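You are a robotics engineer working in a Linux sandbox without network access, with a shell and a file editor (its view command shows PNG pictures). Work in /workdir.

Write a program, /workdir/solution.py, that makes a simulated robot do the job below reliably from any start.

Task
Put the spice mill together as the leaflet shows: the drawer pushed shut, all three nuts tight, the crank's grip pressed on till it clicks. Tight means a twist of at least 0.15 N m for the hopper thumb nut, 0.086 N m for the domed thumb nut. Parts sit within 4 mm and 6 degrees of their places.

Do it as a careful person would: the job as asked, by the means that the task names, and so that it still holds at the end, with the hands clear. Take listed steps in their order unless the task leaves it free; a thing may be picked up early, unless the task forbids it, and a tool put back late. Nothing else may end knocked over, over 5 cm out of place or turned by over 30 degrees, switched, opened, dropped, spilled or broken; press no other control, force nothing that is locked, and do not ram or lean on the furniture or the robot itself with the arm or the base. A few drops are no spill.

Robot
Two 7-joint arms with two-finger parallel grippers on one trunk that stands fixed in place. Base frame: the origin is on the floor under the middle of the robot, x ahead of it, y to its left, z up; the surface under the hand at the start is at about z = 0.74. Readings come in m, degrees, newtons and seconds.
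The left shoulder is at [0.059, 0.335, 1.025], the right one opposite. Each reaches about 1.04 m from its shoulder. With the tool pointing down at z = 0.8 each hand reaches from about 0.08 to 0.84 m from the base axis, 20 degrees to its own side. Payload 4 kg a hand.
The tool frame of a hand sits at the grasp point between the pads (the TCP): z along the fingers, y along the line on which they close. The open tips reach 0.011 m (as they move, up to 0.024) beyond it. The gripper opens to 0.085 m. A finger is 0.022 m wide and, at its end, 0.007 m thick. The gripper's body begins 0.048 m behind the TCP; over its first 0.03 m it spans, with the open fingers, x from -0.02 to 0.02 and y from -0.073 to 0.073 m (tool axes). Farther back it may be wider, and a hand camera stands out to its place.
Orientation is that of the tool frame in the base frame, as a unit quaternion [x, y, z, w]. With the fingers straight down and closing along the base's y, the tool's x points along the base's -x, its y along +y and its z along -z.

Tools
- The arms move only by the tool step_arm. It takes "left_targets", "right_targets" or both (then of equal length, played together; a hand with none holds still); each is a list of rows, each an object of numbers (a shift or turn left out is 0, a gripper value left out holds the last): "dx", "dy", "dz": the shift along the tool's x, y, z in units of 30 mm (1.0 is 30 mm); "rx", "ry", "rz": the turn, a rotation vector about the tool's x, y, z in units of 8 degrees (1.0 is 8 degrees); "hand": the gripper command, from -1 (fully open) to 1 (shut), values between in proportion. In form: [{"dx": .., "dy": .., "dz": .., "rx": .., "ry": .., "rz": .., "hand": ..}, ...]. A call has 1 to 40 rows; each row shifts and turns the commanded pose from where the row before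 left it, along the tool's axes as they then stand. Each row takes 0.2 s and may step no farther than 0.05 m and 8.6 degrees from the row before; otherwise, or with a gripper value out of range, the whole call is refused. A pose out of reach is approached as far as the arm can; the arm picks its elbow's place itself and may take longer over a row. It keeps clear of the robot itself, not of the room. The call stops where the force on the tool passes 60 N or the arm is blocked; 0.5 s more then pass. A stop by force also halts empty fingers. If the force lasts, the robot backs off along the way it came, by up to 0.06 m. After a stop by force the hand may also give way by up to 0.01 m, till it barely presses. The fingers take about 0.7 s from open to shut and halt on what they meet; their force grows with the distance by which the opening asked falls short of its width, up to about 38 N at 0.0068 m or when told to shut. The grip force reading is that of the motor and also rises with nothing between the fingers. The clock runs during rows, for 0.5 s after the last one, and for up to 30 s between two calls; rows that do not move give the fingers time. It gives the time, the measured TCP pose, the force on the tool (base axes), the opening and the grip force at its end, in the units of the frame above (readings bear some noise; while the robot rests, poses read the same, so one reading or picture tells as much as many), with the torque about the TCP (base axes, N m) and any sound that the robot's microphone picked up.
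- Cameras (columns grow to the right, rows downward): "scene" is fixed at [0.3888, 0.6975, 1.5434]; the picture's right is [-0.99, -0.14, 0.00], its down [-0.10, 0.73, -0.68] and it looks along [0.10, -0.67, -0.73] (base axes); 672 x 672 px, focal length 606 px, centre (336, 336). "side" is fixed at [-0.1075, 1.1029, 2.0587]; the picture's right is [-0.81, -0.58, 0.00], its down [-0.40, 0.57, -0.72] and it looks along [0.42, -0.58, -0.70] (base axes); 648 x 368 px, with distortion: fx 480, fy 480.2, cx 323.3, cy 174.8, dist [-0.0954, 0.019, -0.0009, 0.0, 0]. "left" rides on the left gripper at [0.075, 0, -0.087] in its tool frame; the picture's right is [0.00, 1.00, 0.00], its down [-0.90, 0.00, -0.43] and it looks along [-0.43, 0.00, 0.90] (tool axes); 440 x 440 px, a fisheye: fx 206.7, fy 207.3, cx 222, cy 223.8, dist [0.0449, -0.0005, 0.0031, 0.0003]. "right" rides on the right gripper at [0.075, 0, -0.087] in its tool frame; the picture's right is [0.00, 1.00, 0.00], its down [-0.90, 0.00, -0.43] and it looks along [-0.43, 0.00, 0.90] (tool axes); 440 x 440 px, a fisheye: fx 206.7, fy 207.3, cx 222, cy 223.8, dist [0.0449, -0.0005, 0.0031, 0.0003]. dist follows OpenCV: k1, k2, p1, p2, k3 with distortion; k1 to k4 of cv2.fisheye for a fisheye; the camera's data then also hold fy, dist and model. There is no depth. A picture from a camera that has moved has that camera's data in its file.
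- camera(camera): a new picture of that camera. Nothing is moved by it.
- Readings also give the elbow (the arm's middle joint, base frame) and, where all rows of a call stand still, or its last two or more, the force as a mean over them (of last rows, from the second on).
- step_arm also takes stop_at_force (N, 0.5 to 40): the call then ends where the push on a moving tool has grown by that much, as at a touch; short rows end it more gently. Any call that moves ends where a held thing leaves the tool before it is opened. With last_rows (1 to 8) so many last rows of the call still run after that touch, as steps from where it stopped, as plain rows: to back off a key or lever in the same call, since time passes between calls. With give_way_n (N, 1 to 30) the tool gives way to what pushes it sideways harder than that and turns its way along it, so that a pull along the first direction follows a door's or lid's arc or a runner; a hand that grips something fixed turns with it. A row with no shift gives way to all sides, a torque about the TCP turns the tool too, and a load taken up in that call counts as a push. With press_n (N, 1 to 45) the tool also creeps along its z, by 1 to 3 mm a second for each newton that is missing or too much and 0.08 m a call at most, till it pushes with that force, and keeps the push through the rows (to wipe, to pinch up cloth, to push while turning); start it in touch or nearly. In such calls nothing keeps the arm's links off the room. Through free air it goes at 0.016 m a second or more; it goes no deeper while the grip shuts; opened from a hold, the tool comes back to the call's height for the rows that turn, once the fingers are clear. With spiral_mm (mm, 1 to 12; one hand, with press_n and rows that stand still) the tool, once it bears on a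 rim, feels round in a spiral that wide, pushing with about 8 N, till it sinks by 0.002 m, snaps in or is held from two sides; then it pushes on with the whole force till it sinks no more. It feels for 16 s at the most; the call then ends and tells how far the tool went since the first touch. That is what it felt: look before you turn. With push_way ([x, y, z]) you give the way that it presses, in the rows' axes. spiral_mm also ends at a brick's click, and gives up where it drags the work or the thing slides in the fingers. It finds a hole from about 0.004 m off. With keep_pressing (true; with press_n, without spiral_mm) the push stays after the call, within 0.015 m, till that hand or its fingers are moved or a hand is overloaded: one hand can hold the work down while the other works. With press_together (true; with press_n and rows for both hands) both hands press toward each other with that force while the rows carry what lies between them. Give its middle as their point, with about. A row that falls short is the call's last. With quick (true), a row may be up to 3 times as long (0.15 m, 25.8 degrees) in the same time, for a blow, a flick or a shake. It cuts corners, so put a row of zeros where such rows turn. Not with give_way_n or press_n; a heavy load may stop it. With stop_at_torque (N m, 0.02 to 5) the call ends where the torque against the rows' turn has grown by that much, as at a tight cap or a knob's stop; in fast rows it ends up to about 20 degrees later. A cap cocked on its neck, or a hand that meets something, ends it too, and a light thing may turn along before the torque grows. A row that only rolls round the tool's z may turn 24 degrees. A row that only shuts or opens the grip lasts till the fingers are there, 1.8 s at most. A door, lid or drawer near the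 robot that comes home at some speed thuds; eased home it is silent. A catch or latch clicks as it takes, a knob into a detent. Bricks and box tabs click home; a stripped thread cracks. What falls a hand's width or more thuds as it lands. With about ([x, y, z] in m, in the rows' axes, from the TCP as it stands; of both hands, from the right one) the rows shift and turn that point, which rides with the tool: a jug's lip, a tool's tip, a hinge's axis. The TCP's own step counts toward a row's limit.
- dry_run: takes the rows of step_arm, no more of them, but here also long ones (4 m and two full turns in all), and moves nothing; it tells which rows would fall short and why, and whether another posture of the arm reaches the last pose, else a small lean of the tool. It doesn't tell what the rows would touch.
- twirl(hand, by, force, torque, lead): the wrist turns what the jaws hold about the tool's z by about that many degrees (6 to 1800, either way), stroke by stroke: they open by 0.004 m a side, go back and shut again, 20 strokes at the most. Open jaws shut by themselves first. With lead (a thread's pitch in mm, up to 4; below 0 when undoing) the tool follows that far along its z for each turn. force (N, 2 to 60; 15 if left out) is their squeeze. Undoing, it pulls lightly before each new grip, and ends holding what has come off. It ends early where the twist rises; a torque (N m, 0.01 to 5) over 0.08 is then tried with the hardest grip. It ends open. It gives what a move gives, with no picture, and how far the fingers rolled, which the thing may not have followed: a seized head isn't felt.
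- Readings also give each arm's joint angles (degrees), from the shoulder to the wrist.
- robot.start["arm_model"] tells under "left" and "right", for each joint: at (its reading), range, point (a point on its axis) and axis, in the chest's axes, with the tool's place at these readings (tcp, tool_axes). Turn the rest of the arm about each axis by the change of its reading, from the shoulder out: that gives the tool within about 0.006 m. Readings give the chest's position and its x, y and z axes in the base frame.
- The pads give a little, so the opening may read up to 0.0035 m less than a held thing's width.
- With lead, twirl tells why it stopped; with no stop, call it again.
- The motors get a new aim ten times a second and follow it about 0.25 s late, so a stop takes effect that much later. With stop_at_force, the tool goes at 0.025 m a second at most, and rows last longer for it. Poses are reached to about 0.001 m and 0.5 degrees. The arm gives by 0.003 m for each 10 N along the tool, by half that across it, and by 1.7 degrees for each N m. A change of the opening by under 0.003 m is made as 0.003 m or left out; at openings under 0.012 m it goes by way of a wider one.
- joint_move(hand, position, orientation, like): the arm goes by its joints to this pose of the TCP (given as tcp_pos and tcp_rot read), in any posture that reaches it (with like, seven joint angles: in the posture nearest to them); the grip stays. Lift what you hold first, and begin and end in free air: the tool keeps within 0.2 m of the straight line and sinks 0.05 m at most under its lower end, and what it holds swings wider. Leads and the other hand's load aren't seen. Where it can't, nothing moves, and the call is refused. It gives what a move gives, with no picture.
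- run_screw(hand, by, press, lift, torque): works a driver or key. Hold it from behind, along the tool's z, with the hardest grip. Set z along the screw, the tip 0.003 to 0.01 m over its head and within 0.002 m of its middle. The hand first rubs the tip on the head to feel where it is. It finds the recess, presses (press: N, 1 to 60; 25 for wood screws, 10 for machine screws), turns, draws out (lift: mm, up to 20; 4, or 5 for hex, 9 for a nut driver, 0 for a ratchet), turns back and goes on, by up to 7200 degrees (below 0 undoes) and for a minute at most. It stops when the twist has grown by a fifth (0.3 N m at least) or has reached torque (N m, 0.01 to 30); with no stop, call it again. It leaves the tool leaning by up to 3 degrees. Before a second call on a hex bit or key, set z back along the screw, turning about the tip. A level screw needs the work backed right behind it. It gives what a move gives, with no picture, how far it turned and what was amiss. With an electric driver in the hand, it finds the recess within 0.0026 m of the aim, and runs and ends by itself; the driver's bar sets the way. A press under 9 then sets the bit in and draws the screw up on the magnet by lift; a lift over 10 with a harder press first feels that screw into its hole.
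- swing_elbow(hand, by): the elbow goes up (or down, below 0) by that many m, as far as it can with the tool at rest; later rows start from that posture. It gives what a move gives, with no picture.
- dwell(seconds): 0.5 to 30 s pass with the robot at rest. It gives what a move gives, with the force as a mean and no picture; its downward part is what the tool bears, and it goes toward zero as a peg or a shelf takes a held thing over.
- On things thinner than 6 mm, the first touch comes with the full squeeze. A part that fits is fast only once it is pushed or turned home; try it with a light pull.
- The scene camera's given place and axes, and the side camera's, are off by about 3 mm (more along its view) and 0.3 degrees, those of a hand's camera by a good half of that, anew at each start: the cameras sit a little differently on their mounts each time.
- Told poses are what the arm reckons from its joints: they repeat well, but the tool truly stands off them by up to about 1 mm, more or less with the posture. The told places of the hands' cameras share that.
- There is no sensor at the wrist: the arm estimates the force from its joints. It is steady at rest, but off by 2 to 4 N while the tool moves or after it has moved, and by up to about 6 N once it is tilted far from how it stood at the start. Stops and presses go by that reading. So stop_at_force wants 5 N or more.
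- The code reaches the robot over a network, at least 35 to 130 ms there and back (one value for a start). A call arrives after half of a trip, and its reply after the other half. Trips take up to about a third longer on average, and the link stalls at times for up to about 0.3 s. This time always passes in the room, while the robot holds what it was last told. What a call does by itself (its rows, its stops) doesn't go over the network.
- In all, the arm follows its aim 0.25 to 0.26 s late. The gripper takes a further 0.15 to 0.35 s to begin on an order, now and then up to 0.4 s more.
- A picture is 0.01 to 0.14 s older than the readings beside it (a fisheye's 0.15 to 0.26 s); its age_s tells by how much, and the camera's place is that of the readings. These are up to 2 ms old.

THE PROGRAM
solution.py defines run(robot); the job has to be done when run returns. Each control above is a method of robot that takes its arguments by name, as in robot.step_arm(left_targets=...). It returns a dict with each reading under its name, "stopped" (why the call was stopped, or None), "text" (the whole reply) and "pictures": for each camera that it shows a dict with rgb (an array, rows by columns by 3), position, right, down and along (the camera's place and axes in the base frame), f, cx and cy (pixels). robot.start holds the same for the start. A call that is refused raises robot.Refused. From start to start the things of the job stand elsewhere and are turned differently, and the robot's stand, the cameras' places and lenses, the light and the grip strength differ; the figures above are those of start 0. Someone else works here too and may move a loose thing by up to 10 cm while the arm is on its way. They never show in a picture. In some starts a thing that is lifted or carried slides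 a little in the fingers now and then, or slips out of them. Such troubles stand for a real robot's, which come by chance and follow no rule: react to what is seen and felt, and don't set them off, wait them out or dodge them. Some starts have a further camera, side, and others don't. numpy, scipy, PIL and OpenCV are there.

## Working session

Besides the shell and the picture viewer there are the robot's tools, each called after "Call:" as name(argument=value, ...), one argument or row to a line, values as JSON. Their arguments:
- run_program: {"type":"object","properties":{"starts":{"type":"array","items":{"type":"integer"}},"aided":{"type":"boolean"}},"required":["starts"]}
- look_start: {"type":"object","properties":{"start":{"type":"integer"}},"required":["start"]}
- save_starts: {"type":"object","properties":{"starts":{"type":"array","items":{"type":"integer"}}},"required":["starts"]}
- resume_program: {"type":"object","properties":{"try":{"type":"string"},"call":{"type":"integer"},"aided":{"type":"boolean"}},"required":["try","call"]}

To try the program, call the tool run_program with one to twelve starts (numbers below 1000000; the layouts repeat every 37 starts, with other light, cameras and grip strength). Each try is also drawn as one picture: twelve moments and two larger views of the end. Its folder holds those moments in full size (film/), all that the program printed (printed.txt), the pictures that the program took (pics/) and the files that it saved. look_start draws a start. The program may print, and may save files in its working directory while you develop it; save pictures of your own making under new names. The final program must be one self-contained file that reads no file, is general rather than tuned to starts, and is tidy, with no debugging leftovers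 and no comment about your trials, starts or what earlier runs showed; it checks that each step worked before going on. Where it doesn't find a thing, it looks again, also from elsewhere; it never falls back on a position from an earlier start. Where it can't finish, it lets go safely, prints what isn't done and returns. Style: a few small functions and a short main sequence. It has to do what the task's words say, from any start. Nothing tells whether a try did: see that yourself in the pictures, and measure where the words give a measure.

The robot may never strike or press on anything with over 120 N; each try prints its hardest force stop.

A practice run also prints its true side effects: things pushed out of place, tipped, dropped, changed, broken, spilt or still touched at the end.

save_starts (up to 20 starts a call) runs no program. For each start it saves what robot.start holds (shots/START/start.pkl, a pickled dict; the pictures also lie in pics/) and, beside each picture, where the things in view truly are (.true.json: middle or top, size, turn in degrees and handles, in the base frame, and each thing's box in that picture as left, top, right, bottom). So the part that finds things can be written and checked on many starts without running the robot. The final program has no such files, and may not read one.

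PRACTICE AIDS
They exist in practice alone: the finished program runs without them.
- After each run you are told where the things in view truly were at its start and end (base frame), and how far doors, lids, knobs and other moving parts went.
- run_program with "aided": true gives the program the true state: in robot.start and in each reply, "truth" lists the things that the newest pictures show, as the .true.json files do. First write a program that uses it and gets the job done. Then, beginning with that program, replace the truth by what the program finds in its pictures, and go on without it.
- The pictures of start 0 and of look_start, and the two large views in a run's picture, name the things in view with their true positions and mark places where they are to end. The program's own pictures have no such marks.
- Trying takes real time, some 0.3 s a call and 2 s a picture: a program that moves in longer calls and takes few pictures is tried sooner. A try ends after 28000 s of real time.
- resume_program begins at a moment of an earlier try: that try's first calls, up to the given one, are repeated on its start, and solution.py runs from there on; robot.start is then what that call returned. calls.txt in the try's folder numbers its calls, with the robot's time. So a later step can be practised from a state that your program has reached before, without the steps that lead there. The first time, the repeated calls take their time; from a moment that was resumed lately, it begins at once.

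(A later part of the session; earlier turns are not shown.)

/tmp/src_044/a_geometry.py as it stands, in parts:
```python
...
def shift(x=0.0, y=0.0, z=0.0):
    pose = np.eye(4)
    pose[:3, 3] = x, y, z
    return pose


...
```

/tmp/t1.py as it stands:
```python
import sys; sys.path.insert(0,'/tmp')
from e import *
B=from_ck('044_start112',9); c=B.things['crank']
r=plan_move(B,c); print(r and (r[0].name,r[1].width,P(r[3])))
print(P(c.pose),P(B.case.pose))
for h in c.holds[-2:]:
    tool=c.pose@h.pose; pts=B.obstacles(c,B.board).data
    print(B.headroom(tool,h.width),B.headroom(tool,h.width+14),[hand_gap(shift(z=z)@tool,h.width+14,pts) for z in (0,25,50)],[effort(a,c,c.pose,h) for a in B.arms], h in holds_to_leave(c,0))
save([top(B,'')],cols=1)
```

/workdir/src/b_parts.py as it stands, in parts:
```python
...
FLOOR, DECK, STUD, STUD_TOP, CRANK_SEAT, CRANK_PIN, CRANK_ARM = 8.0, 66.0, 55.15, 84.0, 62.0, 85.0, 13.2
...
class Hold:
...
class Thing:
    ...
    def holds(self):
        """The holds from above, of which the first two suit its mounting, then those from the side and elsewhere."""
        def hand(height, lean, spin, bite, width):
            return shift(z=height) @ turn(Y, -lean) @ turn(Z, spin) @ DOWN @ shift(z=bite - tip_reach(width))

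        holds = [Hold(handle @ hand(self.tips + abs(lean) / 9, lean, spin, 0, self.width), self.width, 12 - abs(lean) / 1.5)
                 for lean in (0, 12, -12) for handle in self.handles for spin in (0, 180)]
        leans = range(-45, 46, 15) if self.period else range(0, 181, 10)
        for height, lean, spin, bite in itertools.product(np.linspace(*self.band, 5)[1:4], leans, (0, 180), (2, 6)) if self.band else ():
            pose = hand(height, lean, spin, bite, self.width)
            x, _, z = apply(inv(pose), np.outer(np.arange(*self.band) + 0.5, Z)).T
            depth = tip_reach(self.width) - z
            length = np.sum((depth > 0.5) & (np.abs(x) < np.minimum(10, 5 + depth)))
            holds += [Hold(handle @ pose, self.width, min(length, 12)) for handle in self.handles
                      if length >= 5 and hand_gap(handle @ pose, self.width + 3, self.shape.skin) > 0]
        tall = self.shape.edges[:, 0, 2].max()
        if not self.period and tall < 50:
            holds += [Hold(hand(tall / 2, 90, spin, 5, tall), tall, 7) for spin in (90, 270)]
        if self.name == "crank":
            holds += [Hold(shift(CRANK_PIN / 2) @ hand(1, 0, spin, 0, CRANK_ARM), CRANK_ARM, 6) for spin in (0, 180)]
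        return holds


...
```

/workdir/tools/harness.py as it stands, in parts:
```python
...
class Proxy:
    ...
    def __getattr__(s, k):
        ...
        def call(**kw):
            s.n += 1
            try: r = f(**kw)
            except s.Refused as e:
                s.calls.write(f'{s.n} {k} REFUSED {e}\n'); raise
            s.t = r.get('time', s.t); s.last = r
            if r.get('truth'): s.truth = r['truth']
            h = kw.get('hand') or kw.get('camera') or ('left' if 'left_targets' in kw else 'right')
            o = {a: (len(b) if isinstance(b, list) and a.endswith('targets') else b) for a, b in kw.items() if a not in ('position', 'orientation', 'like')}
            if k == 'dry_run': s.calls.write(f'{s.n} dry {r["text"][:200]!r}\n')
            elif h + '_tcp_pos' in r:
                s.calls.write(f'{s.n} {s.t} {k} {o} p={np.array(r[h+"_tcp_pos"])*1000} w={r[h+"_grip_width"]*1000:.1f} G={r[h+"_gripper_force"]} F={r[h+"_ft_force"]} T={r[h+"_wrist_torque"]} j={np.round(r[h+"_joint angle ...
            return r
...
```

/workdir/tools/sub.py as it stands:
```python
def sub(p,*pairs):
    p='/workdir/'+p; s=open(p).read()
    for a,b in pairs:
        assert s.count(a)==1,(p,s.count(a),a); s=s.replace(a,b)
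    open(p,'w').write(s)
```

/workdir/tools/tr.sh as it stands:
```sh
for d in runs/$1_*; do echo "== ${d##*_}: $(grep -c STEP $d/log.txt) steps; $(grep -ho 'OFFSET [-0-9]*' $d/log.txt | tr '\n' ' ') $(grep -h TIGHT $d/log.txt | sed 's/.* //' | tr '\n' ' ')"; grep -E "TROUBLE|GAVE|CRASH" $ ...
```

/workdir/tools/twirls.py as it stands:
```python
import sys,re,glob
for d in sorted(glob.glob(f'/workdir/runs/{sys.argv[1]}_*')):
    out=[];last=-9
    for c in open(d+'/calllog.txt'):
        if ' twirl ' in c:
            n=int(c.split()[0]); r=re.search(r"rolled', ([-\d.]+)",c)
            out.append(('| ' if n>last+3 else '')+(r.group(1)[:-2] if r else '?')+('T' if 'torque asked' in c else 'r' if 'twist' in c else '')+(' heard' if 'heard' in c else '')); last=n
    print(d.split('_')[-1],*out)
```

View /tmp/a.png

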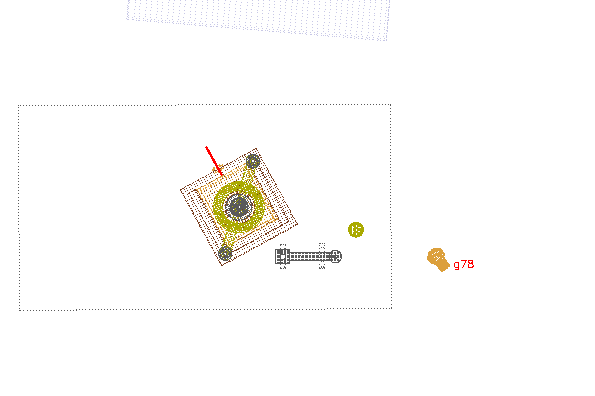

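```bash
cd /workdir; PYTHONPATH=tools python3 - <<'EOF'
from sub import sub
sub('src/b_parts.py',
('''            holds += [Hold(shift(CRANK_PIN / 2) @ hand(1, 0, spin, 0, CRANK_ARM), CRANK_ARM, 6) for spin in (0, 180)]
''','''            holds += [Hold(shift(x) @ hand(1 + abs(lean) / 9, lean, spin, 0, CRANK_ARM), CRANK_ARM, 6 - x / 30)
                      for x in (40, 60) for lean in (0, 12, -12) for spin in (0, 180)]
'''))
EOF
OMP_NUM_THREADS=1 python3 /tmp/t1.py | head -1; ./b full
```

```text
('left', 13.2, '[568.66 -55.31 752.  ] yaw 20.0 tilt 0.0')
2006 lines
```

Call:
run_program(
  starts=[122,123,124,125,126,129,131,133,134,136,138,139],
)

```text
start 122: the program ran to its end; ended at 1894 s after 835 calls; force stops 0; side effects: none; picture: runs/047_start122/film.png
truly, at the start (base frame, m): mill case middle [0.686, 0.129, 0.794], turned 81.0 degrees; mill drawer middle [0.517, 0.048, 0.774], turned 2.0 degrees; grinding ring middle [0.761, 0.013, 0.76], turned 3.0 degrees; mill spindle middle [0.634, 0.253, 0.795], turned -167.0 degrees; hopper middle [0.716, -0.131, 0.779], turned -89.0 degrees; mill crank middle [0.545, -0.112, 0.77], turned -89.0 degrees; hopper thumb nut middle [0.466, -0.137, 0.76], turned 61.0 degrees; hopper thumb nut middle [0.528, -0.299, 0.748], turned -78.0 degrees; domed thumb nut middle [0.677, 0.004, 0.762], turned -17.0 degrees; crank grip middle [0.489, -0.212, 0.765], turned -133.0 degrees; grey work board middle [0.621, 0.056, 0.75], turned -89.0 degrees
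truly, at the end (base frame, m): mill case middle [0.53, 0.067, 0.794], turned 102.0 degrees; mill drawer middle [0.544, 0.069, 0.782], turned 101.0 degrees; grinding ring middle [0.53, 0.066, 0.826], turned -27.0 degrees; mill spindle middle [0.53, 0.067, 0.861], turned 146.0 degrees; hopper middle [0.53, 0.066, 0.845], turned 146.0 degrees; mill crank middle [0.551, 0.103, 0.89], turned 60.0 degrees; hopper thumb nut middle [0.595, 0.024, 0.831], turned 104.0 degrees; hopper thumb nut middle [0.465, 0.11, 0.831], turned 174.0 degrees; domed thumb nut middle [0.53, 0.067, 0.902], turned -86.0 degrees; crank grip middle [0.572, 0.141, 0.904], turned -38.0 degrees

start 123: the program ran to its end; ended at 1679 s after 728 calls; force stops 0; side effects: none; picture: runs/047_start123/film.png
truly, at the start (base frame, m): mill case middle [0.532, 0.166, 0.794], turned -72.0 degrees; mill drawer middle [0.46, 0.374, 0.774], turned -162.0 degrees; grinding ring middle [0.714, 0.061, 0.756], turned -79.0 degrees; mill spindle middle [0.638, 0.316, 0.795], turned -144.0 degrees; hopper middle [0.691, -0.079, 0.779], turned 103.0 degrees; mill crank middle [0.463, -0.031, 0.77], turned -88.0 degrees; hopper thumb nut middle [0.446, -0.26, 0.748], turned -36.0 degrees; hopper thumb nut middle [0.391, 0.22, 0.76], turned 175.0 degrees; domed thumb nut middle [0.733, 0.121, 0.752], turned -47.0 degrees; crank grip middle [0.555, -0.228, 0.752], turned 175.0 degrees; grey work board middle [0.536, 0.139, 0.75], turned -87.0 degrees
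truly, at the end (base frame, m): mill case middle [0.506, 0.15, 0.794], turned -179.0 degrees; mill drawer middle [0.505, 0.164, 0.782], turned -179.0 degrees; grinding ring middle [0.506, 0.149, 0.826], turned -95.0 degrees; mill spindle middle [0.506, 0.151, 0.861], turned 149.0 degrees; hopper middle [0.506, 0.15, 0.845], turned 46.0 degrees; mill crank middle [0.527, 0.188, 0.89], turned 61.0 degrees; hopper thumb nut middle [0.56, 0.206, 0.831], turned -24.0 degrees; hopper thumb nut middle [0.452, 0.093, 0.831], turned 109.0 degrees; domed thumb nut middle [0.506, 0.151, 0.902], turned 56.0 degrees; crank grip middle [0.548, 0.225, 0.903], turned -63.0 degrees; impeller middle [0.529, -0.695, 0.758], turned -90.0 degrees

start 124: the program ran to its end; ended at 1714 s after 751 calls; force stops 0; side effects: none; picture: runs/047_start124/film.png
truly, at the start (base frame, m): mill case middle [0.569, 0.102, 0.794], turned 62.0 degrees; mill drawer middle [0.495, 0.346, 0.774], turned -134.0 degrees; grinding ring middle [0.73, 0.046, 0.754], turned 129.0 degrees; mill spindle middle [0.725, 0.182, 0.783], turned -42.0 degrees; hopper middle [0.674, -0.155, 0.779], turned 113.0 degrees; mill crank middle [0.468, -0.077, 0.77], turned -89.0 degrees; hopper thumb nut middle [0.725, 0.12, 0.748], turned -146.0 degrees; hopper thumb nut middle [0.388, 0.099, 0.76], turned -179.0 degrees; domed thumb nut middle [0.439, -0.265, 0.75], turned -85.0 degrees; crank grip middle [0.434, 0.063, 0.765], turned 23.0 degrees; grey work board middle [0.545, 0.092, 0.75], turned -89.0 degrees
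truly, at the end (base frame, m): mill case middle [0.574, 0.088, 0.794], turned -163.0 degrees; mill drawer middle [0.571, 0.101, 0.782], turned -163.0 degrees; grinding ring middle [0.574, 0.087, 0.826], turned 47.0 degrees; mill spindle middle [0.575, 0.089, 0.862], turned -120.0 degrees; hopper middle [0.575, 0.088, 0.845], turned 62.0 degrees; mill crank middle [0.596, 0.126, 0.889], turned 61.0 degrees; hopper thumb nut middle [0.611, 0.156, 0.831], turned 168.0 degrees; hopper thumb nut middle [0.537, 0.019, 0.831], turned -170.0 degrees; domed thumb nut middle [0.575, 0.089, 0.903], turned -128.0 degrees; crank grip middle [0.617, 0.164, 0.902], turned -89.0 degrees; impeller middle [0.529, -0.695, 0.758], turned -90.0 degrees

start 125: the program ran to its end; ended at 1825 s after 839 calls; force stops 0; side effects: none; picture: runs/047_start125/film.png
truly, at the start (base frame, m): mill case middle [0.459, 0.121, 0.794], turned 169.0 degrees; mill drawer middle [0.509, 0.388, 0.774], turned 122.0 degrees; grinding ring middle [0.724, 0.139, 0.76], turned -146.0 degrees; mill spindle middle [0.767, 0.394, 0.749], turned -78.0 degrees; hopper middle [0.6, -0.155, 0.779], turned -174.0 degrees; mill crank middle [0.493, -0.034, 0.77], turned -86.0 degrees; hopper thumb nut middle [0.592, -0.051, 0.76], turned -83.0 degrees; hopper thumb nut middle [0.66, 0.215, 0.76], turned -73.0 degrees; domed thumb nut middle [0.375, -0.042, 0.752], turned -142.0 degrees; crank grip middle [0.758, -0.033, 0.752], turned 17.0 degrees; grey work board middle [0.561, 0.138, 0.75], turned -86.0 degrees
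truly, at the end (base frame, m): mill case middle [0.453, 0.116, 0.794], turned 170.0 degrees; mill drawer middle [0.456, 0.13, 0.782], turned 170.0 degrees; grinding ring middle [0.452, 0.117, 0.826], turned -160.0 degrees; mill spindle middle [0.454, 0.116, 0.862], turned 41.0 degrees; hopper middle [0.454, 0.116, 0.845], turned -145.0 degrees; mill crank middle [0.481, 0.082, 0.889], turned -51.0 degrees; hopper thumb nut middle [0.389, 0.071, 0.831], turned -115.0 degrees; hopper thumb nut middle [0.517, 0.161, 0.831], turned -100.0 degrees; domed thumb nut middle [0.454, 0.115, 0.903], turned 174.0 degrees; crank grip middle [0.508, 0.049, 0.902], turned -120.0 degrees; impeller middle [0.529, -0.595, 0.758], turned -90.0 degrees; impeller thumb nut middle [0.629, -0.54, 0.754], turned -90.0 degrees

start 126: the program ran to its end; ended at 1902 s after 806 calls; force stops 0; side effects: none; picture: runs/047_start126/film.png
truly, at the start (base frame, m): mill case middle [0.604, 0.106, 0.794], turned -94.0 degrees; mill drawer middle [0.712, 0.421, 0.771], turned 110.0 degrees; grinding ring middle [0.715, 0.253, 0.76], turned 154.0 degrees; mill spindle middle [0.442, 0.185, 0.795], turned 3.0 degrees; hopper middle [0.667, -0.189, 0.779], turned -32.0 degrees; mill crank middle [0.478, -0.053, 0.77], turned -94.0 degrees; hopper thumb nut middle [0.46, -0.258, 0.748], turned 92.0 degrees; hopper thumb nut middle [0.414, 0.128, 0.76], turned -8.0 degrees; domed thumb nut middle [0.389, 0.081, 0.75], turned -95.0 degrees; crank grip middle [0.707, -0.062, 0.765], turned 90.0 degrees; grey work board middle [0.569, 0.108, 0.75], turned -94.0 degrees
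truly, at the end (base frame, m): mill case middle [0.584, 0.097, 0.794], turned -155.0 degrees; mill drawer middle [0.577, 0.11, 0.782], turned -155.0 degrees; grinding ring middle [0.583, 0.097, 0.826], turned 131.0 degrees; mill spindle middle [0.584, 0.097, 0.861], turned -13.0 degrees; hopper middle [0.584, 0.096, 0.845], turned 69.0 degrees; mill crank middle [0.596, 0.137, 0.89], turned 73.0 degrees; hopper thumb nut middle [0.557, 0.024, 0.831], turned 78.0 degrees; hopper thumb nut middle [0.611, 0.171, 0.831], turned -17.0 degrees; domed thumb nut middle [0.584, 0.097, 0.902], turned 144.0 degrees; crank grip middle [0.609, 0.178, 0.904], turned -58.0 degrees; impeller middle [0.529, -0.695, 0.758], turned -90.0 degrees

start 129: the program ran to its end; ended at 1484 s after 905 calls; force stops 0; side effects: none; picture: runs/047_start129/film.png
truly, at the start (base frame, m): mill case middle [0.353, -0.039, 0.794], turned 167.0 degrees; mill drawer middle [0.396, 0.195, 0.774], turned 85.0 degrees; grinding ring middle [0.512, 0.175, 0.76], turned 98.0 degrees; mill spindle middle [0.539, -0.047, 0.795], turned 33.0 degrees; hopper middle [0.517, -0.242, 0.779], turned -96.0 degrees; mill crank middle [0.35, -0.201, 0.77], turned -96.0 degrees; hopper thumb nut middle [0.412, -0.359, 0.751], turned 174.0 degrees; hopper thumb nut middle [0.495, 0.001, 0.76], turned -50.0 degrees; domed thumb nut middle [0.383, -0.264, 0.762], turned 156.0 degrees; crank grip middle [0.464, -0.073, 0.765], turned 0.0 degrees; grey work board middle [0.447, -0.043, 0.75], turned -96.0 degrees
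truly, at the end (base frame, m): mill case middle [0.353, -0.039, 0.794], turned 167.0 degrees; mill drawer middle [0.463, 0.166, 0.785], turned 125.0 degrees; grinding ring middle [0.513, 0.175, 0.76], turned 99.0 degrees; mill spindle middle [0.539, -0.047, 0.795], turned 33.0 degrees; hopper middle [0.517, -0.242, 0.779], turned -96.0 degrees; mill crank middle [0.35, -0.201, 0.77], turned -96.0 degrees; hopper thumb nut middle [0.412, -0.359, 0.751], turned 174.0 degrees; hopper thumb nut middle [0.495, 0.001, 0.76], turned -50.0 degrees; domed thumb nut middle [0.383, -0.264, 0.762], turned 156.0 degrees; crank grip middle [0.464, -0.075, 0.764], turned -35.0 degrees; impeller thumb nut middle [0.529, -0.69, 0.754], turned -90.0 degrees; impeller middle [0.429, -0.745, 0.758], turned -90.0 degrees

start 131: the program ran to its end; ended at 1693 s after 734 calls; force stops 0; side effects: none; picture: runs/047_start131/film.png
truly, at the start (base frame, m): mill case middle [0.472, 0.12, 0.794], turned -168.0 degrees; mill drawer middle [0.465, 0.292, 0.774], turned -94.0 degrees; grinding ring middle [0.736, 0.276, 0.755], turned -98.0 degrees; mill spindle middle [0.638, 0.393, 0.795], turned 67.0 degrees; hopper middle [0.702, 0.104, 0.779], turned -85.0 degrees; mill crank middle [0.45, -0.051, 0.77], turned -94.0 degrees; hopper thumb nut middle [0.493, -0.186, 0.76], turned -134.0 degrees; hopper thumb nut middle [0.576, -0.214, 0.751], turned -2.0 degrees; domed thumb nut middle [0.398, -0.007, 0.762], turned 122.0 degrees; crank grip middle [0.61, 0.108, 0.765], turned -27.0 degrees; grey work board middle [0.543, 0.109, 0.75], turned -94.0 degrees
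truly, at the end (base frame, m): mill case middle [0.473, 0.119, 0.794], turned -168.0 degrees; mill drawer middle [0.469, 0.133, 0.782], turned -168.0 degrees; grinding ring middle [0.473, 0.119, 0.826], turned -148.0 degrees; mill spindle middle [0.473, 0.12, 0.861], turned 60.0 degrees; hopper middle [0.473, 0.119, 0.845], turned -123.0 degrees; mill crank middle [0.493, 0.157, 0.89], turned 61.0 degrees; hopper thumb nut middle [0.515, 0.184, 0.831], turned -127.0 degrees; hopper thumb nut middle [0.43, 0.053, 0.831], turned -130.0 degrees; domed thumb nut middle [0.473, 0.12, 0.902], turned 103.0 degrees; crank grip middle [0.514, 0.195, 0.904], turned -50.0 degrees; impeller middle [0.529, -0.695, 0.758], turned -90.0 degrees

start 133: the program ran to its end; ended at 1679 s after 1051 calls; force stops 0; side effects: none; picture: runs/047_start133/film.png
truly, at the start (base frame, m): mill case middle [0.527, -0.028, 0.794], turned 167.0 degrees; mill drawer middle [0.355, 0.077, 0.774], turned -79.0 degrees; grinding ring middle [0.65, 0.227, 0.758], turned 51.0 degrees; mill spindle middle [0.715, -0.052, 0.768], turned 104.0 degrees; hopper middle [0.594, -0.227, 0.779], turned 103.0 degrees; mill crank middle [0.415, -0.18, 0.77], turned -88.0 degrees; hopper thumb nut middle [0.523, 0.151, 0.76], turned -161.0 degrees; hopper thumb nut middle [0.444, 0.142, 0.76], turned -2.0 degrees; domed thumb nut middle [0.34, -0.148, 0.762], turned -165.0 degrees; crank grip middle [0.472, -0.223, 0.765], turned -6.0 degrees; grey work board middle [0.489, -0.01, 0.75], turned -88.0 degrees; leaflet middle [0.819, 0.108, 0.873], turned -85.0 degrees
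truly, at the end (base frame, m): mill case middle [0.519, -0.067, 0.794], turned 169.0 degrees; mill drawer middle [0.526, -0.029, 0.782], turned 170.0 degrees; grinding ring middle [0.651, 0.227, 0.758], turned 51.0 degrees; mill spindle middle [0.715, -0.052, 0.768], turned 104.0 degrees; hopper middle [0.595, -0.235, 0.779], turned 106.0 degrees; mill crank middle [0.415, -0.18, 0.77], turned -88.0 degrees; hopper thumb nut middle [0.408, 0.216, 0.76], turned 175.0 degrees; hopper thumb nut middle [0.444, 0.142, 0.76], turned -2.0 degrees; domed thumb nut middle [0.375, -0.098, 0.762], turned 164.0 degrees; crank grip middle [0.472, -0.225, 0.764], turned -42.0 degrees

start 134: the program ran to its end; ended at 1651 s after 723 calls; force stops 0; side effects: none; picture: runs/047_start134/film.png
truly, at the start (base frame, m): mill case middle [0.706, 0.18, 0.794], turned -89.0 degrees; mill drawer middle [0.529, 0.361, 0.774], turned -34.0 degrees; grinding ring middle [0.791, 0.31, 0.758], turned -135.0 degrees; mill spindle middle [0.845, 0.163, 0.783], turned -113.0 degrees; hopper middle [0.708, -0.011, 0.779], turned -173.0 degrees; mill crank middle [0.538, -0.046, 0.77], turned -90.0 degrees; hopper thumb nut middle [0.546, 0.045, 0.76], turned 50.0 degrees; hopper thumb nut middle [0.601, 0.097, 0.76], turned 7.0 degrees; domed thumb nut middle [0.484, 0.089, 0.762], turned -105.0 degrees; crank grip middle [0.575, -0.221, 0.753], turned 163.0 degrees; grey work board middle [0.62, 0.121, 0.75], turned -90.0 degrees
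truly, at the end (base frame, m): mill case middle [0.532, 0.14, 0.794], turned -96.0 degrees; mill drawer middle [0.518, 0.141, 0.782], turned -96.0 degrees; grinding ring middle [0.532, 0.141, 0.826], turned 103.0 degrees; mill spindle middle [0.533, 0.14, 0.861], turned -150.0 degrees; hopper middle [0.533, 0.14, 0.845], turned -50.0 degrees; mill crank middle [0.554, 0.103, 0.89], turned -61.0 degrees; hopper thumb nut middle [0.582, 0.08, 0.831], turned 22.0 degrees; hopper thumb nut middle [0.483, 0.2, 0.831], turned 12.0 degrees; domed thumb nut middle [0.533, 0.14, 0.902], turned -155.0 degrees; crank grip middle [0.575, 0.066, 0.904], turned -31.0 degrees

start 136: the program ran to its end; ended at 1725 s after 690 calls; force stops 0; side effects: none; picture: runs/047_start136/film.png
truly, at the start (base frame, m): mill case middle [0.556, 0.036, 0.794], turned 76.0 degrees; mill drawer middle [0.479, 0.181, 0.774], turned -91.0 degrees; grinding ring middle [0.509, 0.281, 0.76], turned -37.0 degrees; mill spindle middle [0.736, 0.066, 0.783], turned -16.0 degrees; hopper middle [0.613, -0.273, 0.779], turned 91.0 degrees; mill crank middle [0.457, -0.146, 0.77], turned -91.0 degrees; hopper thumb nut middle [0.58, -0.097, 0.76], turned 101.0 degrees; hopper thumb nut middle [0.411, -0.134, 0.76], turned 50.0 degrees; domed thumb nut middle [0.377, -0.078, 0.762], turned -98.0 degrees; crank grip middle [0.431, 0.03, 0.765], turned 179.0 degrees; grey work board middle [0.54, 0.019, 0.75], turned -91.0 degrees
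truly, at the end (base frame, m): mill case middle [0.587, 0.035, 0.794], turned -152.0 degrees; mill drawer middle [0.58, 0.047, 0.782], turned -152.0 degrees; grinding ring middle [0.587, 0.035, 0.826], turned -54.0 degrees; mill spindle middle [0.588, 0.035, 0.861], turned -11.0 degrees; hopper middle [0.588, 0.035, 0.845], turned 73.0 degrees; mill crank middle [0.598, 0.076, 0.89], turned 76.0 degrees; hopper thumb nut middle [0.564, -0.04, 0.831], turned 94.0 degrees; hopper thumb nut middle [0.61, 0.11, 0.831], turned 17.0 degrees; domed thumb nut middle [0.588, 0.036, 0.902], turned -108.0 degrees; crank grip middle [0.608, 0.118, 0.904], turned -125.0 degrees; impeller middle [0.529, -0.695, 0.758], turned -90.0 degrees

start 138: the program ran to its end; ended at 1804 s after 765 calls; force stops 0; side effects: none; picture: runs/047_start138/film.png
truly, at the start (base frame, m): mill case middle [0.523, -0.019, 0.794], turned -91.0 degrees; mill drawer middle [0.498, 0.271, 0.774], turned -177.0 degrees; grinding ring middle [0.625, 0.145, 0.76], turned -179.0 degrees; mill spindle middle [0.509, 0.113, 0.795], turned -50.0 degrees; hopper middle [0.576, -0.21, 0.779], turned -91.0 degrees; mill crank middle [0.407, -0.185, 0.77], turned -91.0 degrees; hopper thumb nut middle [0.681, -0.225, 0.748], turned -2.0 degrees; hopper thumb nut middle [0.651, -0.107, 0.76], turned 159.0 degrees; domed thumb nut middle [0.344, -0.267, 0.762], turned -105.0 degrees; crank grip middle [0.47, -0.133, 0.765], turned -21.0 degrees; grey work board middle [0.488, -0.019, 0.75], turned -91.0 degrees; leaflet middle [0.811, 0.095, 0.873], turned -90.0 degrees
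truly, at the end (base frame, m): mill case middle [0.535, -0.018, 0.794], turned -94.0 degrees; mill drawer middle [0.521, -0.017, 0.782], turned -94.0 degrees; grinding ring middle [0.535, -0.019, 0.826], turned 159.0 degrees; mill spindle middle [0.536, -0.02, 0.861], turned -62.0 degrees; hopper middle [0.536, -0.019, 0.845], turned -50.0 degrees; mill crank middle [0.557, -0.056, 0.89], turned -60.0 degrees; hopper thumb nut middle [0.586, -0.078, 0.831], turned 79.0 degrees; hopper thumb nut middle [0.484, 0.041, 0.831], turned -179.0 degrees; domed thumb nut middle [0.536, -0.02, 0.902], turned -170.0 degrees; crank grip middle [0.578, -0.093, 0.904], turned -177.0 degrees

start 139: the program ran to its end; ended at 1622 s after 654 calls; force stops 0; side effects: none; picture: runs/047_start139/film.png
truly, at the start (base frame, m): mill case middle [0.354, 0.089, 0.794], turned -1.0 degrees; mill drawer middle [0.52, 0.16, 0.774], turned 41.0 degrees; grinding ring middle [0.525, 0.019, 0.76], turned 155.0 degrees; mill spindle middle [0.589, 0.028, 0.795], turned -136.0 degrees; hopper middle [0.268, -0.089, 0.776], turned 96.0 degrees; mill crank middle [0.365, -0.109, 0.77], turned -91.0 degrees; hopper thumb nut middle [0.49, -0.129, 0.76], turned -3.0 degrees; hopper thumb nut middle [0.451, -0.236, 0.76], turned 4.0 degrees; domed thumb nut middle [0.624, -0.109, 0.75], turned 108.0 degrees; crank grip middle [0.629, -0.056, 0.758], turned -87.0 degrees; grey work board middle [0.448, 0.056, 0.75], turned -91.0 degrees; leaflet middle [0.789, -0.105, 0.873], turned -87.0 degrees
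truly, at the end (base frame, m): mill case middle [0.332, 0.068, 0.794], turned -113.0 degrees; mill drawer middle [0.319, 0.073, 0.782], turned -113.0 degrees; grinding ring middle [0.333, 0.067, 0.826], turned 97.0 degrees; mill spindle middle [0.333, 0.068, 0.861], turned -156.0 degrees; hopper middle [0.332, 0.069, 0.845], turned 112.0 degrees; mill crank middle [0.35, 0.03, 0.89], turned -65.0 degrees; hopper thumb nut middle [0.303, 0.14, 0.831], turned -54.0 degrees; hopper thumb nut middle [0.362, -0.004, 0.831], turned -21.0 degrees; domed thumb nut middle [0.333, 0.068, 0.902], turned 113.0 degrees; crank grip middle [0.369, -0.009, 0.904], turned -24.0 degrees
```

```bash
cd /workdir; bash tools/tr.sh 047; python3 tools/twirls.py 047 | sed 's/580 580 580/~/g'; for d in runs/047_*; do echo -n "${d##*start}: $(grep -o ' G=[0-9.]*' $d/calllog.txt | cut -c4- | sort -n | tail -1); "; done
```

```text
== start122: 13 steps;  2144 2131 2206 
1 372 the first nut slipped out of the fingers [fit_nut, mount, lower, go, follow, check_load]
1 546 the second nut slipped out of the fingers [fit_nut, mount, lower, go, follow, check_load]
== start123: 13 steps;  2131 2145 2196 
1 208 the ring is not where it was [mount, fetch, set_aside, pick, come_down, sight]
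== start124: 13 steps;  2105 2138 2171 
== start125: 13 steps;  2123 2121 2206 
1 131 the left hand did not get to its goal: stopped in row 1 (left hand): the force on the tool changed by as much as was asked; the commanded pose now
2 184 the left hand did not get to its goal: stopped in row 2 (left hand): the force on the tool changed by as much as was asked; the commanded pose now
1 347 the spindle is not where it was [mount, fetch, set_aside, put_down, sight]
== start126: 13 steps;  2115 2113 2197 
1 177 the drawer is not where it was [insert_drawer, fetch, set_aside, put_down, sight]
1 303 the left hand did not get to its goal: stopped in row 3 (left hand): the force on the tool changed by as much as was asked; the commanded pose now
== start129: 3 steps;  
2 110 the drawer slipped out of the fingers [insert_drawer, go, follow, check_load]
2 234 it found no way there; nothing moved [survey, look_closer, peek_round, peek, go, settle, _answer]
1 432 the drawer was not found [insert_drawer, fetch]
2 501 it found no way there; nothing moved [survey, look_closer, peek_round, peek, go, settle, _answer]
1 698 the drawer was not found [insert_drawer, fetch]
1 786 it found no way there; nothing moved [survey, look_closer, peek_round, peek, go, settle, _answer]
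1 899 the drawer was not found [insert_drawer, fetch]
1 [899 1468s] GAVE UP slide the drawer in
== start131: 13 steps;  2141 2139 2173 
== start133: 4 steps;  
1 193 the drawer slipped out of the fingers [insert_drawer, go, follow, check_load]
4 342 the right hand did not get to its goal: stopped in row 2 (right hand): the force on the tool changed by as much as was asked; the commanded pose n
4 684 the right hand did not get to its goal: stopped in row 3 (right hand): the force on the tool changed by as much as was asked; the commanded pose n
1 960 the right hand did not get to its goal: stopped in row 4 (right hand): the force on the tool changed by as much as was asked; the commanded pose n
1 1045 the right hand did not get to its goal: stopped in row 4 (right hand): the force on the tool changed by as much as was asked; the commanded pose 
1 [1045 1667s] GAVE UP push the drawer shut
== start134: 13 steps;  2135 2144 2177 
== start136: 13 steps;  2132 2122 2197 
1 209 the ring slipped out of the fingers [mount, fetch, pick, rise]
== start138: 13 steps;  2158 2138 2169 
1 221 the spindle slipped out of the fingers [mount, lower, go, follow, check_load]
1 329 the first nut slipped out of the fingers [fit_nut, mount, lower, go, follow, check_load]
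== start139: 13 steps;  2133 2143 2213 
1 397 the case is not where it was [fit_crank, square_spindle, sight]
start122 | ~ 401T 2T 1T | ~ 389T 1T 1T | ~ 439T | 25T 2T
start123 | ~ 389T 1T 1T | ~ 402T 2T 1T | ~ 429T | 25T 2T
start124 | ~ 362T 2T 1T | ~ 395T 2T 1T | ~ 413T | 16T 2T
start125 | ~ 381T 1T 1T | ~ 377T 2T 2T | ~ 439T | 25T 2T
start126 | ~ 372T 2T 1T | ~ 369T 2T 2T | ~ 439T | 16T 2T
start129
start131 | ~ 399T 1T 1T | ~ 396T 1T 2T | ~ 429T | 2T 2T
start133
start134 | ~ 391T 2T 2T | ~ 401T 2T 1T | ~ 419T | 16T 2T
start136 | ~ 389T 2T 1T | ~ 379T 2T 1T | ~ 430T | 25T 2T
start138 | ~ 415T 2T 1T | ~ 396T 1T 1T | ~ 425T | 2T 2T
start139 | ~ 391T 2T 0T | ~ 376T 1T 25 1T | ~ 446T | 25T 2T
122: 38.4; 123: 28.6; 124: 22.4; 125: 32.4; 126: 40.5; 129: 34.4; 131: 25.5; 133: 28.3; 134: 28.7; 136: 43.4; 138: 28.5; 139: 44.4; 
```

```bash
cd /workdir; d=runs/047_start129; awk '$1>=96 && $1<=114' $d/calllog.txt | sed "s/_targets//" | cut -c1-200; grep -vE "sheet" $d/log.txt | sed -n '14,75p' | cut -c1-200
```

```text
96 182.8 step_arm {'left': 1} p=[ 329.6  419.9 1040. ] w=18.7 G=0.1 F=[-1.1, -1.0, 2.2] T=[0.03, -0.04, 0.08] j=[-35  -2 -16 109   0  72  80]  
97 dry 'every row is in reach'
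98 186.5 step_arm {'left': 15} p=[437.  191.3 860. ] w=18.7 G=0.0 F=[-0.7, 0.3, 0.8] T=[-0.18, 0.08, 0.16] j=[  0  30 -28 110  19  45  56]  
99 187.3 joint_move {'hand': 'left'} p=[436.6 191.8 860.2] w=18.7 G=0.1 F=[-1.1, 0.2, 0.8] T=[-0.09, 0.02, 0.14] j=[  0  30 -28 110  19  45  56]  
101 189.2 step_arm {'left': 3} p=[436.1 191.3 832. ] w=18.7 G=0.1 F=[-1.8, -0.6, 3.3] T=[0.05, -0.18, 0.14] j=[  2  33 -26 112  21  40  54]  
103 191.6 step_arm {'left': 5, 'stop_at_force': 7} p=[436.1 191.8 809.8] w=18.7 G=0.1 F=[-1.9, -0.5, 1.6] T=[0.1, -0.18, 0.18] j=[  3  35 -24 113  23  37  53]  
104 192.4 joint_move {'hand': 'left'} p=[436.4 191.8 810.1] w=18.7 G=0.0 F=[-1.8, -0.6, 1.6] T=[0.12, -0.16, 0.18] j=[  3  35 -24 113  23  37  53]  
105 193.8 step_arm {'left': 1} p=[436.4 191.8 810.2] w=4.8 G=34.2 F=[-1.7, -0.6, 1.6] T=[0.1, -0.16, 0.19] j=[  3  35 -24 113  23  37  53]  
107 195.8 step_arm {'left': 4} p=[436.4 192.  824.8] w=4.8 G=33.9 F=[-1.9, -0.3, -1.6] T=[-0.07, -0.3, -0.06] j=[  2  34 -25 112  22  39  54]  
109 dry 'every row is in reach'
110 197.7 step_arm {'left': 15} p=[434.9 190.5 901.3] w=0.0 G=30.0 F=[-3.0, -1.1, -1.0] T=[0.04, -0.28, 0.0] j=[ -2  26 -30 107  16  51  57] stopped in row 5 (left hand): the held thing left the tool;
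111 198.9 step_arm {'left': 1} p=[434.8 191.  901.4] w=10.1 G=0.0 F=[-1.9, -1.8, -0.4] T=[0.1, -0.15, 0.05] j=[ -2  26 -30 107  16  51  57]  
112 200.3 step_arm {'left': 4} p=[435.1 190.5 941.2] w=10.1 G=0.1 F=[-1.7, 0.8, -0.9] T=[-0.14, -0.27, -0.05] j=[ -3  22 -31 103  13  58  60]  
113 202.3 step_arm {'left': 1} p=[435.2 190.5 941. ] w=85.2 G=0.0 F=[-1.8, 0.8, -0.8] T=[-0.15, -0.28, -0.05] j=[ -3  22 -31 103  13  58  60]  
114 dry 'every row is in reach'
[78 134s] STEP stand the case in reach
[85 150s] confirm case 0.70 moved [-0.9 -0.7 -0. ] 0.0  
[85 150s] openness 0.59
[91 162s] confirm case 0.65 moved [1.2 0.7 0. ] 0.1  
[91 162s] openness 0.19
[91 162s] plan_site stay [] 10s
[91 162s] checkpoint 02
[91 162s] STEP slide the drawer in
[91 162s] pick drawer left [386.7 195.3 752. ] yaw 85.7 tilt 0.0
[100 187s] confirm drawer 0.73 moved [ 0.3  0.2 -0. ] 0.4  
[102 189s] confirm drawer 0.71 moved [ 0.   0.2 -0. ] 0.1  
[106 194s] in hand drawer [-0.3 -0.1  0. ] [ 0. -0.  0.] support 0.63 279 w 4.8 
[108 196s] in hand drawer [-0.1 -0.   0.6] [ 0.  -0.1  0. ] support 0.66 279 w 4.8 
[110 198s] TROUBLE the drawer slipped out of the fingers ['insert_drawer', 'go', 'follow', 'check_load']
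Trouble: the drawer slipped out of the fingers
[150 239s] confirm case 0.61 moved [-0.2  0.   0. ] 0.3  
[150 239s] confirm hopper 0.79 moved [ 0. -0.  0.] 0.1  
[150 239s] confirm grip 0.74 moved [ 0.  -1.1  0.1] 2.3  
[150 239s] confirm domed nut 0.87 moved [-0.   0.1  0. ] 0.0  
[150 239s] confirm crank 0.82 moved [0.2 0.1 0. ] 0.1  
[150 239s] confirm ring 0.82 moved [ 0.2 -0.1  0. ] 0.0  
[150 239s] confirm spindle 0.67 moved [ 0.4 -0.3  0. ] 0.0  
[150 239s] confirm first nut 0.68 moved [ 0.3 -0.9  0. ] 0.0  
[150 239s] confirm second nut 0.64 moved [-0.5  0.8  0.2] 0.7  
[150 239s] search drawer [404.1 194.  752. ] yaw 85.9 tilt 0.0 0.70  
[150 239s] pick drawer left [404.1 194.  752. ] yaw 85.9 tilt 0.0
[159 258s] confirm drawer 0.72 moved [-0.2 -0.2 -0. ] 0.4  
[161 260s] confirm drawer 0.69 moved [-0. -0. -0.] 0.0  
[165 264s] in hand drawer [-0.9 -0.1  0. ] [ 0. -0.  0.] support 0.58 282 w 4.8 
[167 266s] in hand drawer [-0.1 -0.   0.8] [ 0. -0.  0.] support 0.62 283 w 4.8 
[169 270s] TROUBLE the drawer slipped out of the fingers ['insert_drawer', 'go', 'follow', 'check_load']
Trouble: the drawer slipped out of the fingers
[209 312s] confirm case 0.66 moved [-0.2 -0.7  0. ] 0.4  
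[209 312s] confirm hopper 0.83 moved [-0.1 -0.1  0. ] 0.1  
[209 312s] confirm grip 0.76 moved [-0.4  0.2 -0.3] 0.9  
[209 312s] confirm domed nut 0.85 moved [ 0.  -0.1  0. ] 0.0  
[209 312s] confirm crank 0.81 moved [ 0.2 -0.3  0. ] 0.1  
[209 312s] confirm ring 0.04 moved [0. 0. 0.] 0.0  FAILED
[209 312s] confirm spindle 0.63 moved [-0.6  0.5  0. ] 0.0  
[209 312s] confirm first nut 0.69 moved [-0.5  0.5  0. ] 0.0  
[209 312s] confirm second nut 0.69 moved [ 0.2 -0.   0.1] 0.9  
[209 312s] search drawer None 0.45  [array([452.7, 159.4, 752. ])]
[209 312s] search ring None 0.35  [array([ 172.2, -440.7,  761.2]), array([ 218.7, -437.2,  761. ]), array([231.1, -24.9, 760.9])]
[226 351s] closer drawer None 0.35 
[234 366s] TROUBLE it found no way there; nothing moved ['survey', 'look_closer', 'peek_round', 'peek', 'go', 'settle', '_answer']
Trouble: it found no way there; nothing moved
[274 407s] confirm case 0.64 moved [-0.   0.3  0. ] 0.1  
[274 407s] confirm hopper 0.78 moved [-0.1  0.2  0. ] 0.0  
[274 407s] confirm grip 0.73 moved [ 0.1 -0.1  0.2] 0.1  
[274 407s] confirm domed nut 0.84 moved [-0.2  0.1  0. ] 0.0  
[274 407s] confirm crank 0.84 moved [-0.3  0.2  0. ] 0.1  
[274 407s] confirm ring 0.31 moved [0. 0. 0.] 0.0  FAILED
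[274 407s] confirm spindle 0.66 moved [ 0.2 -0.2  0. ] 0.0  
[274 407s] confirm first nut 0.68 moved [ 0.2 -0.1  0. ] 0.0  
[274 407s] confirm second nut 0.65 moved [-0.4  0.   0.3] 1.3  
[274 407s] search drawer None 0.42  [array([452.8, 159.2, 752. ])]
[274 407s] search ring None 0.37  [array([ 354.1, -220.2,  781.2]), array([ 216.3, -419.2,  761.1]), array([221.7,  43.8, 761. ])]
[291 444s] closer drawer None 0.35 
[322 507s] TROUBLE it found no way there; nothing moved ['survey', 'look_closer', 'peek_round', 'peek', 'go', 'settle', '_answer']
Trouble: it found no way there; nothing moved
[362 547s] confirm case 0.61 moved [0.2 0.4 0. ] 0.2  
[362 547s] confirm hopper 0.79 moved [ 0.1 -0.   0. ] 0.0  
```

View /workdir/runs/047_start129/film.png

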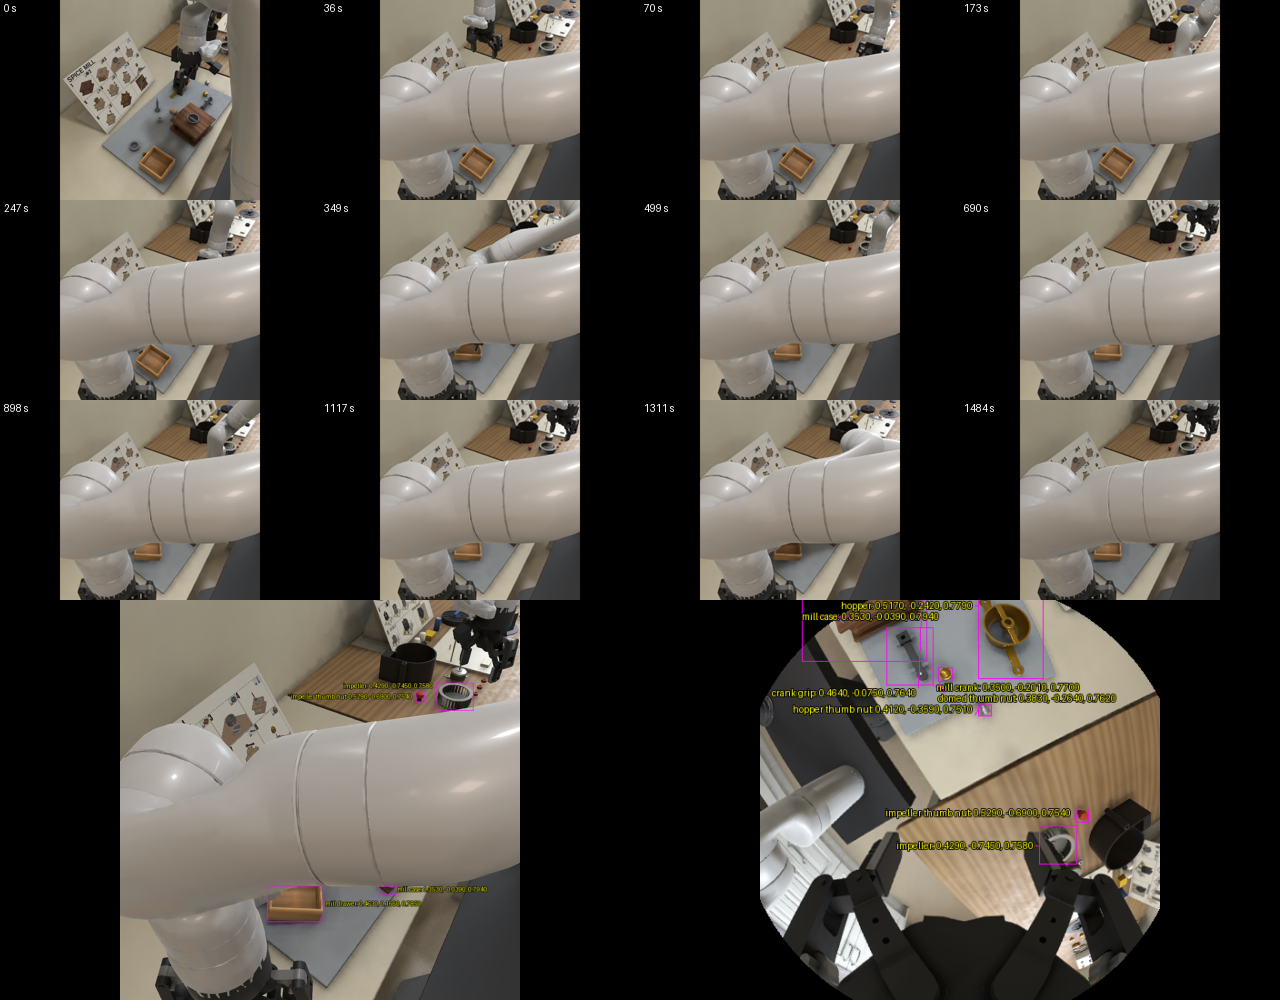

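```bash
cd /workdir; d=runs/047_start133; grep -vE "sheet|Trouble:" $d/log.txt | grep -vE "confirm (hopper|grip|domed|crank|ring|spindle|first|second).* 0\.[6-9]" | sed -n '12,80p' | cut -c1-220;  awk '$1>=332 && $1<=345' $d/calllog.txt | sed "s/_targets//" | cut -c1-200
```

```text
[78 129s] closer domed nut None 0.04 
[95 165s] closer spindle [674.5 -53.1 752. ] yaw 1.3 tilt 70.2 to 0 0.54 
[137 214s] confirm case 0.67 moved [ 0.3 -0.2  0. ] 0.2  
[137 214s] confirm drawer 0.67 moved [-0.1  0.2  0. ] 0.2  
[137 214s] search domed nut [373.  -98.8 752. ] yaw -0.1 tilt 0.0 0.85  
[137 214s] checkpoint 01
[137 214s] STEP stand the case in reach
[142 228s] confirm case 0.59 moved [ 0.8 -0.2 -0. ] 0.2  
[142 228s] openness 0.12
[147 237s] confirm case 0.53 moved [ 0.6  0.9 -0. ] 0.0  
[147 237s] openness 0.65
[147 237s] plan_site stay ['first nut'] 9s
[147 237s] plan_move first nut left from [522.9 150.9 752. ] yaw 165.0 tilt 0.0 to [407.9 216.  752. ] yaw 140.0 tilt 0.0 leans 0 0 w 22 2s
[147 237s] pick first nut left [522.9 150.9 752. ] yaw 165.0 tilt 0.0
[162 271s] in hand first nut [-0.2 -0.   0. ] [ 0. -0.  0.] support 0.71 69 w 22.1 
[164 273s] in hand first nut [-0. -0. -0.] [ 0. -0.  0.] support 0.53 69 w 22.1 
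[169 279s] in hand first nut [-0.   0.   0.1] [ 0.  0. -0.] support 0.65 69 w 22.1 
[174 285s] plan_site stay [] 6s
[174 285s] checkpoint 02
[174 285s] STEP slide the drawer in
[174 285s] pick drawer right [363.5  78.5 752. ] yaw -79.2 tilt 0.0
[183 305s] confirm drawer 0.59 moved [-0.3  0.2 -0. ] 0.2  
[185 307s] confirm drawer 0.57 moved [ 0.1 -0.  -0. ] 0.0  
[189 312s] in hand drawer [ 0.4 -0.   0. ] [ 0. -0.  0.] support 0.48 280 w 4.8 
[191 314s] in hand drawer [-0.2  0.   1.6] [ 0.  -0.1  0. ] support 0.68 280 w 4.8 
[193 316s] TROUBLE the drawer slipped out of the fingers ['insert_drawer', 'go', 'follow', 'check_load']
[237 367s] confirm case 0.64 moved [-1.1 -0.4 -0. ] 0.3  
[237 367s] confirm spindle 0.57 moved [0. 0. 0.] 0.0  FAILED
[237 367s] search drawer [342.2  69.  752. ] yaw -98.0 tilt 0.0 0.72  
[237 367s] search spindle [672.9 -53.  752.6] yaw 0.7 tilt 69.3 to 0 0.56  [array([672.9, -53. , 752.6]), array([672.3, -52.8, 752.5])]
[269 434s] closer spindle [674.4 -53.  751.8] yaw 0.8 tilt 70.5 to -0 0.55 
[269 434s] pick drawer right [342.2  69.  752. ] yaw -98.0 tilt 0.0
[274 447s] confirm drawer 0.61 moved [-0.6  0.4 -0. ] 0.2  
[276 449s] confirm drawer 0.59 moved [ 0.1  0.1 -0. ] 0.0  
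[280 453s] in hand drawer [0.2 0.  0. ] [ 0. -0.  0.] support 0.46 285 w 4.8 
[282 455s] in hand drawer [-0.1  0.   1.6] [0. 0. 0.] support 0.57 287 w 4.8 
[287 463s] in hand drawer [-0.1  0.   2.8] [ 0.  -0.1  0. ] support 0.46 292 w 5.3 
[287 463s] confirm case 0.72 moved [ 1.3  0.3 -0. ] 0.7  
[289 465s] in hand drawer [-0.1 -0.   0.1] [-0.  -0.1  0. ] support 0.46 293 w 5.3 
[289 465s] confirm case 0.75 moved [-0.3 -0.5 -0. ] 0.2  
[292 469s] in hand drawer [-0.1  0.   1.3] [ 0.  -0.1  0. ] support 0.50 294 w 5.3 
[292 469s] confirm case 0.74 moved [-1.9 -9.5 -0. ] 0.1  
[294 471s] in hand drawer [-0.1  0.   0.5] [ 0.  -0.1  0. ] support 0.47 294 w 5.3 
[294 471s] confirm case 0.69 moved [ 0.3  0.1 -0. ] 0.4  
[296 473s] in hand drawer [-0.   0.   0.1] [ 0. -0.  0.] support 0.47 294 w 5.3 
[296 473s] confirm case 0.75 moved [-0.4 -0.2 -0. ] 0.2  
[299 476s] in hand drawer [ 0.  -0.  -1.7] [-0.  0. -0.] support 0.44 293 w 5.3 
[299 476s] confirm case 0.73 moved [-0.3 -1.5 -0. ] 0.3  
[301 479s] in hand drawer [-0.1  0.   1.1] [ 0.  -0.1  0. ] support 0.47 294 w 5.3 
[301 479s] confirm case 0.70 moved [ 0.   0.6 -0. ] 0.3  
[303 480s] in hand drawer [-0.   0.   0.1] [ 0. -0.  0.] support 0.50 294 w 5.3 
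[303 480s] confirm case 0.73 moved [ 0.3 -0.5 -0. ] 0.1  
[306 484s] in hand drawer [-0.   0.   1.4] [ 0. -0.  0.] support 0.52 300 w 5.3 
[306 484s] confirm case 0.75 moved [-2.  -9.7 -0. ] 0.0  
[308 486s] in hand drawer [-0.  -0.  -0.4] [ 0. -0.  0.] support 0.44 297 w 5.3 
[308 486s] confirm case 0.70 moved [-0.1  0.1 -0. ] 0.2  
[310 488s] in hand drawer [-0. -0.  0.] [0. 0. 0.] support 0.45 297 w 5.3 
[310 488s] confirm case 0.69 moved [ 0.2  0.2 -0. ] 0.1  
[313 491s] in hand drawer [-0.  0.  2.] [ 0. -0.  0.] support 0.45 309 w 5.3 
[313 491s] confirm case 0.74 moved [-1.5 -8.6 -0. ] 0.2  
[315 493s] in hand drawer [-0.   0.  -0.3] [-0.  0.  0.] support 0.42 308 w 5.3 
[315 493s] confirm case 0.77 moved [-0.  -0.8 -0. ] 0.0  
[317 495s] in hand drawer [-0.  0. -0.] [-0.  0.  0.] support 0.43 308 w 5.3 
[317 495s] confirm case 0.71 moved [ 0.2  0.8 -0. ] 0.3  
[320 499s] in hand drawer [-0.1  0.   0.8] [ 0.  -0.1  0. ] support 0.50 310 w 5.3 
[320 499s] confirm case 0.70 moved [-1.7 -8.6 -0. ] 0.4  
[322 501s] in hand drawer [-0.   0.  -0.1] [0. 0. 0.] support 0.42 310 w 5.3 
[322 501s] confirm case 0.72 moved [ 0.1 -0.1 -0. ] 0.1  
[324 503s] in hand drawer [-0.  0. -0.] [ 0. -0.  0.] support 0.43 310 w 5.3 
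332 514.6 step_arm {'right': 1} p=[538.8  28.2 828.7] w=14.7 G=0.1 F=[0.0, 2.7, 0.4] T=[-0.3, 0.24, -0.08] j=[ 39  50   4  70  -3  60 -46]  
333 516.6 step_arm {'right': 7} p=[538.7  28.6 888.6] w=14.7 G=0.0 F=[0.8, 1.2, -0.6] T=[0.03, 0.17, -0.16] j=[ 39  46   5  66  -3  67 -46]  
334 518.7 step_arm {'right': 1} p=[538.4  28.7 888.1] w=85.1 G=0.2 F=[1.0, 1.2, -0.6] T=[0.03, 0.21, -0.16] j=[ 39  46   4  66  -3  67 -46]  
335 dry 'every row is in reach'
336 523.2 step_arm {'right': 19} p=[505.6  30.6 876.3] w=85.1 G=0.2 F=[0.2, 2.2, 1.9] T=[-0.1, 0.19, -0.21] j=[ 41  50 -17  67  32  75  56]  
337 524.0 joint_move {'hand': 'right'} p=[505.9  30.6 875. ] w=85.1 G=0.0 F=[0.1, 2.3, 1.0] T=[-0.16, 0.15, -0.18] j=[ 41  50 -17  67  32  75  56]  
339 527.7 step_arm {'right': 1} p=[506.   30.6 875.1] w=0.0 G=22.0 F=[0.1, 2.3, 1.1] T=[-0.15, 0.15, -0.18] j=[ 41  50 -17  67  32  75  56]  
340 dry 'every row is in reach'
341 529.2 step_arm {'right': 4} p=[525.9  38.2 829.1] w=0.0 G=22.8 F=[0.2, 1.1, 1.0] T=[-0.03, 0.25, -0.12] j=[ 41  60 -13  53  25  82  41]  
342 530.6 step_arm {'right': 4, 'stop_at_force': 10} p=[529.   41.4 824.4] w=0.0 G=22.3 F=[0.7, 1.3, 1.1] T=[-0.04, 0.12, -0.1] j=[ 41  62 -12  49  24  84  39] stopped in row 2 (right hand): the force
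343 531.8 step_arm {'right': 1} p=[529.2  41.4 824.8] w=9.7 G=0.1 F=[0.7, 0.2, 0.7] T=[0.03, 0.02, -0.08] j=[ 41  62 -12  49  24  84  39]  
344 533.4 step_arm {'right': 5} p=[528.1  53.5 861.9] w=9.9 G=0.2 F=[0.8, 0.2, 0.8] T=[0.22, 0.08, -0.27] j=[ 42  61 -12  44  23  90  40]  
345 dry 'every row is in reach'
```

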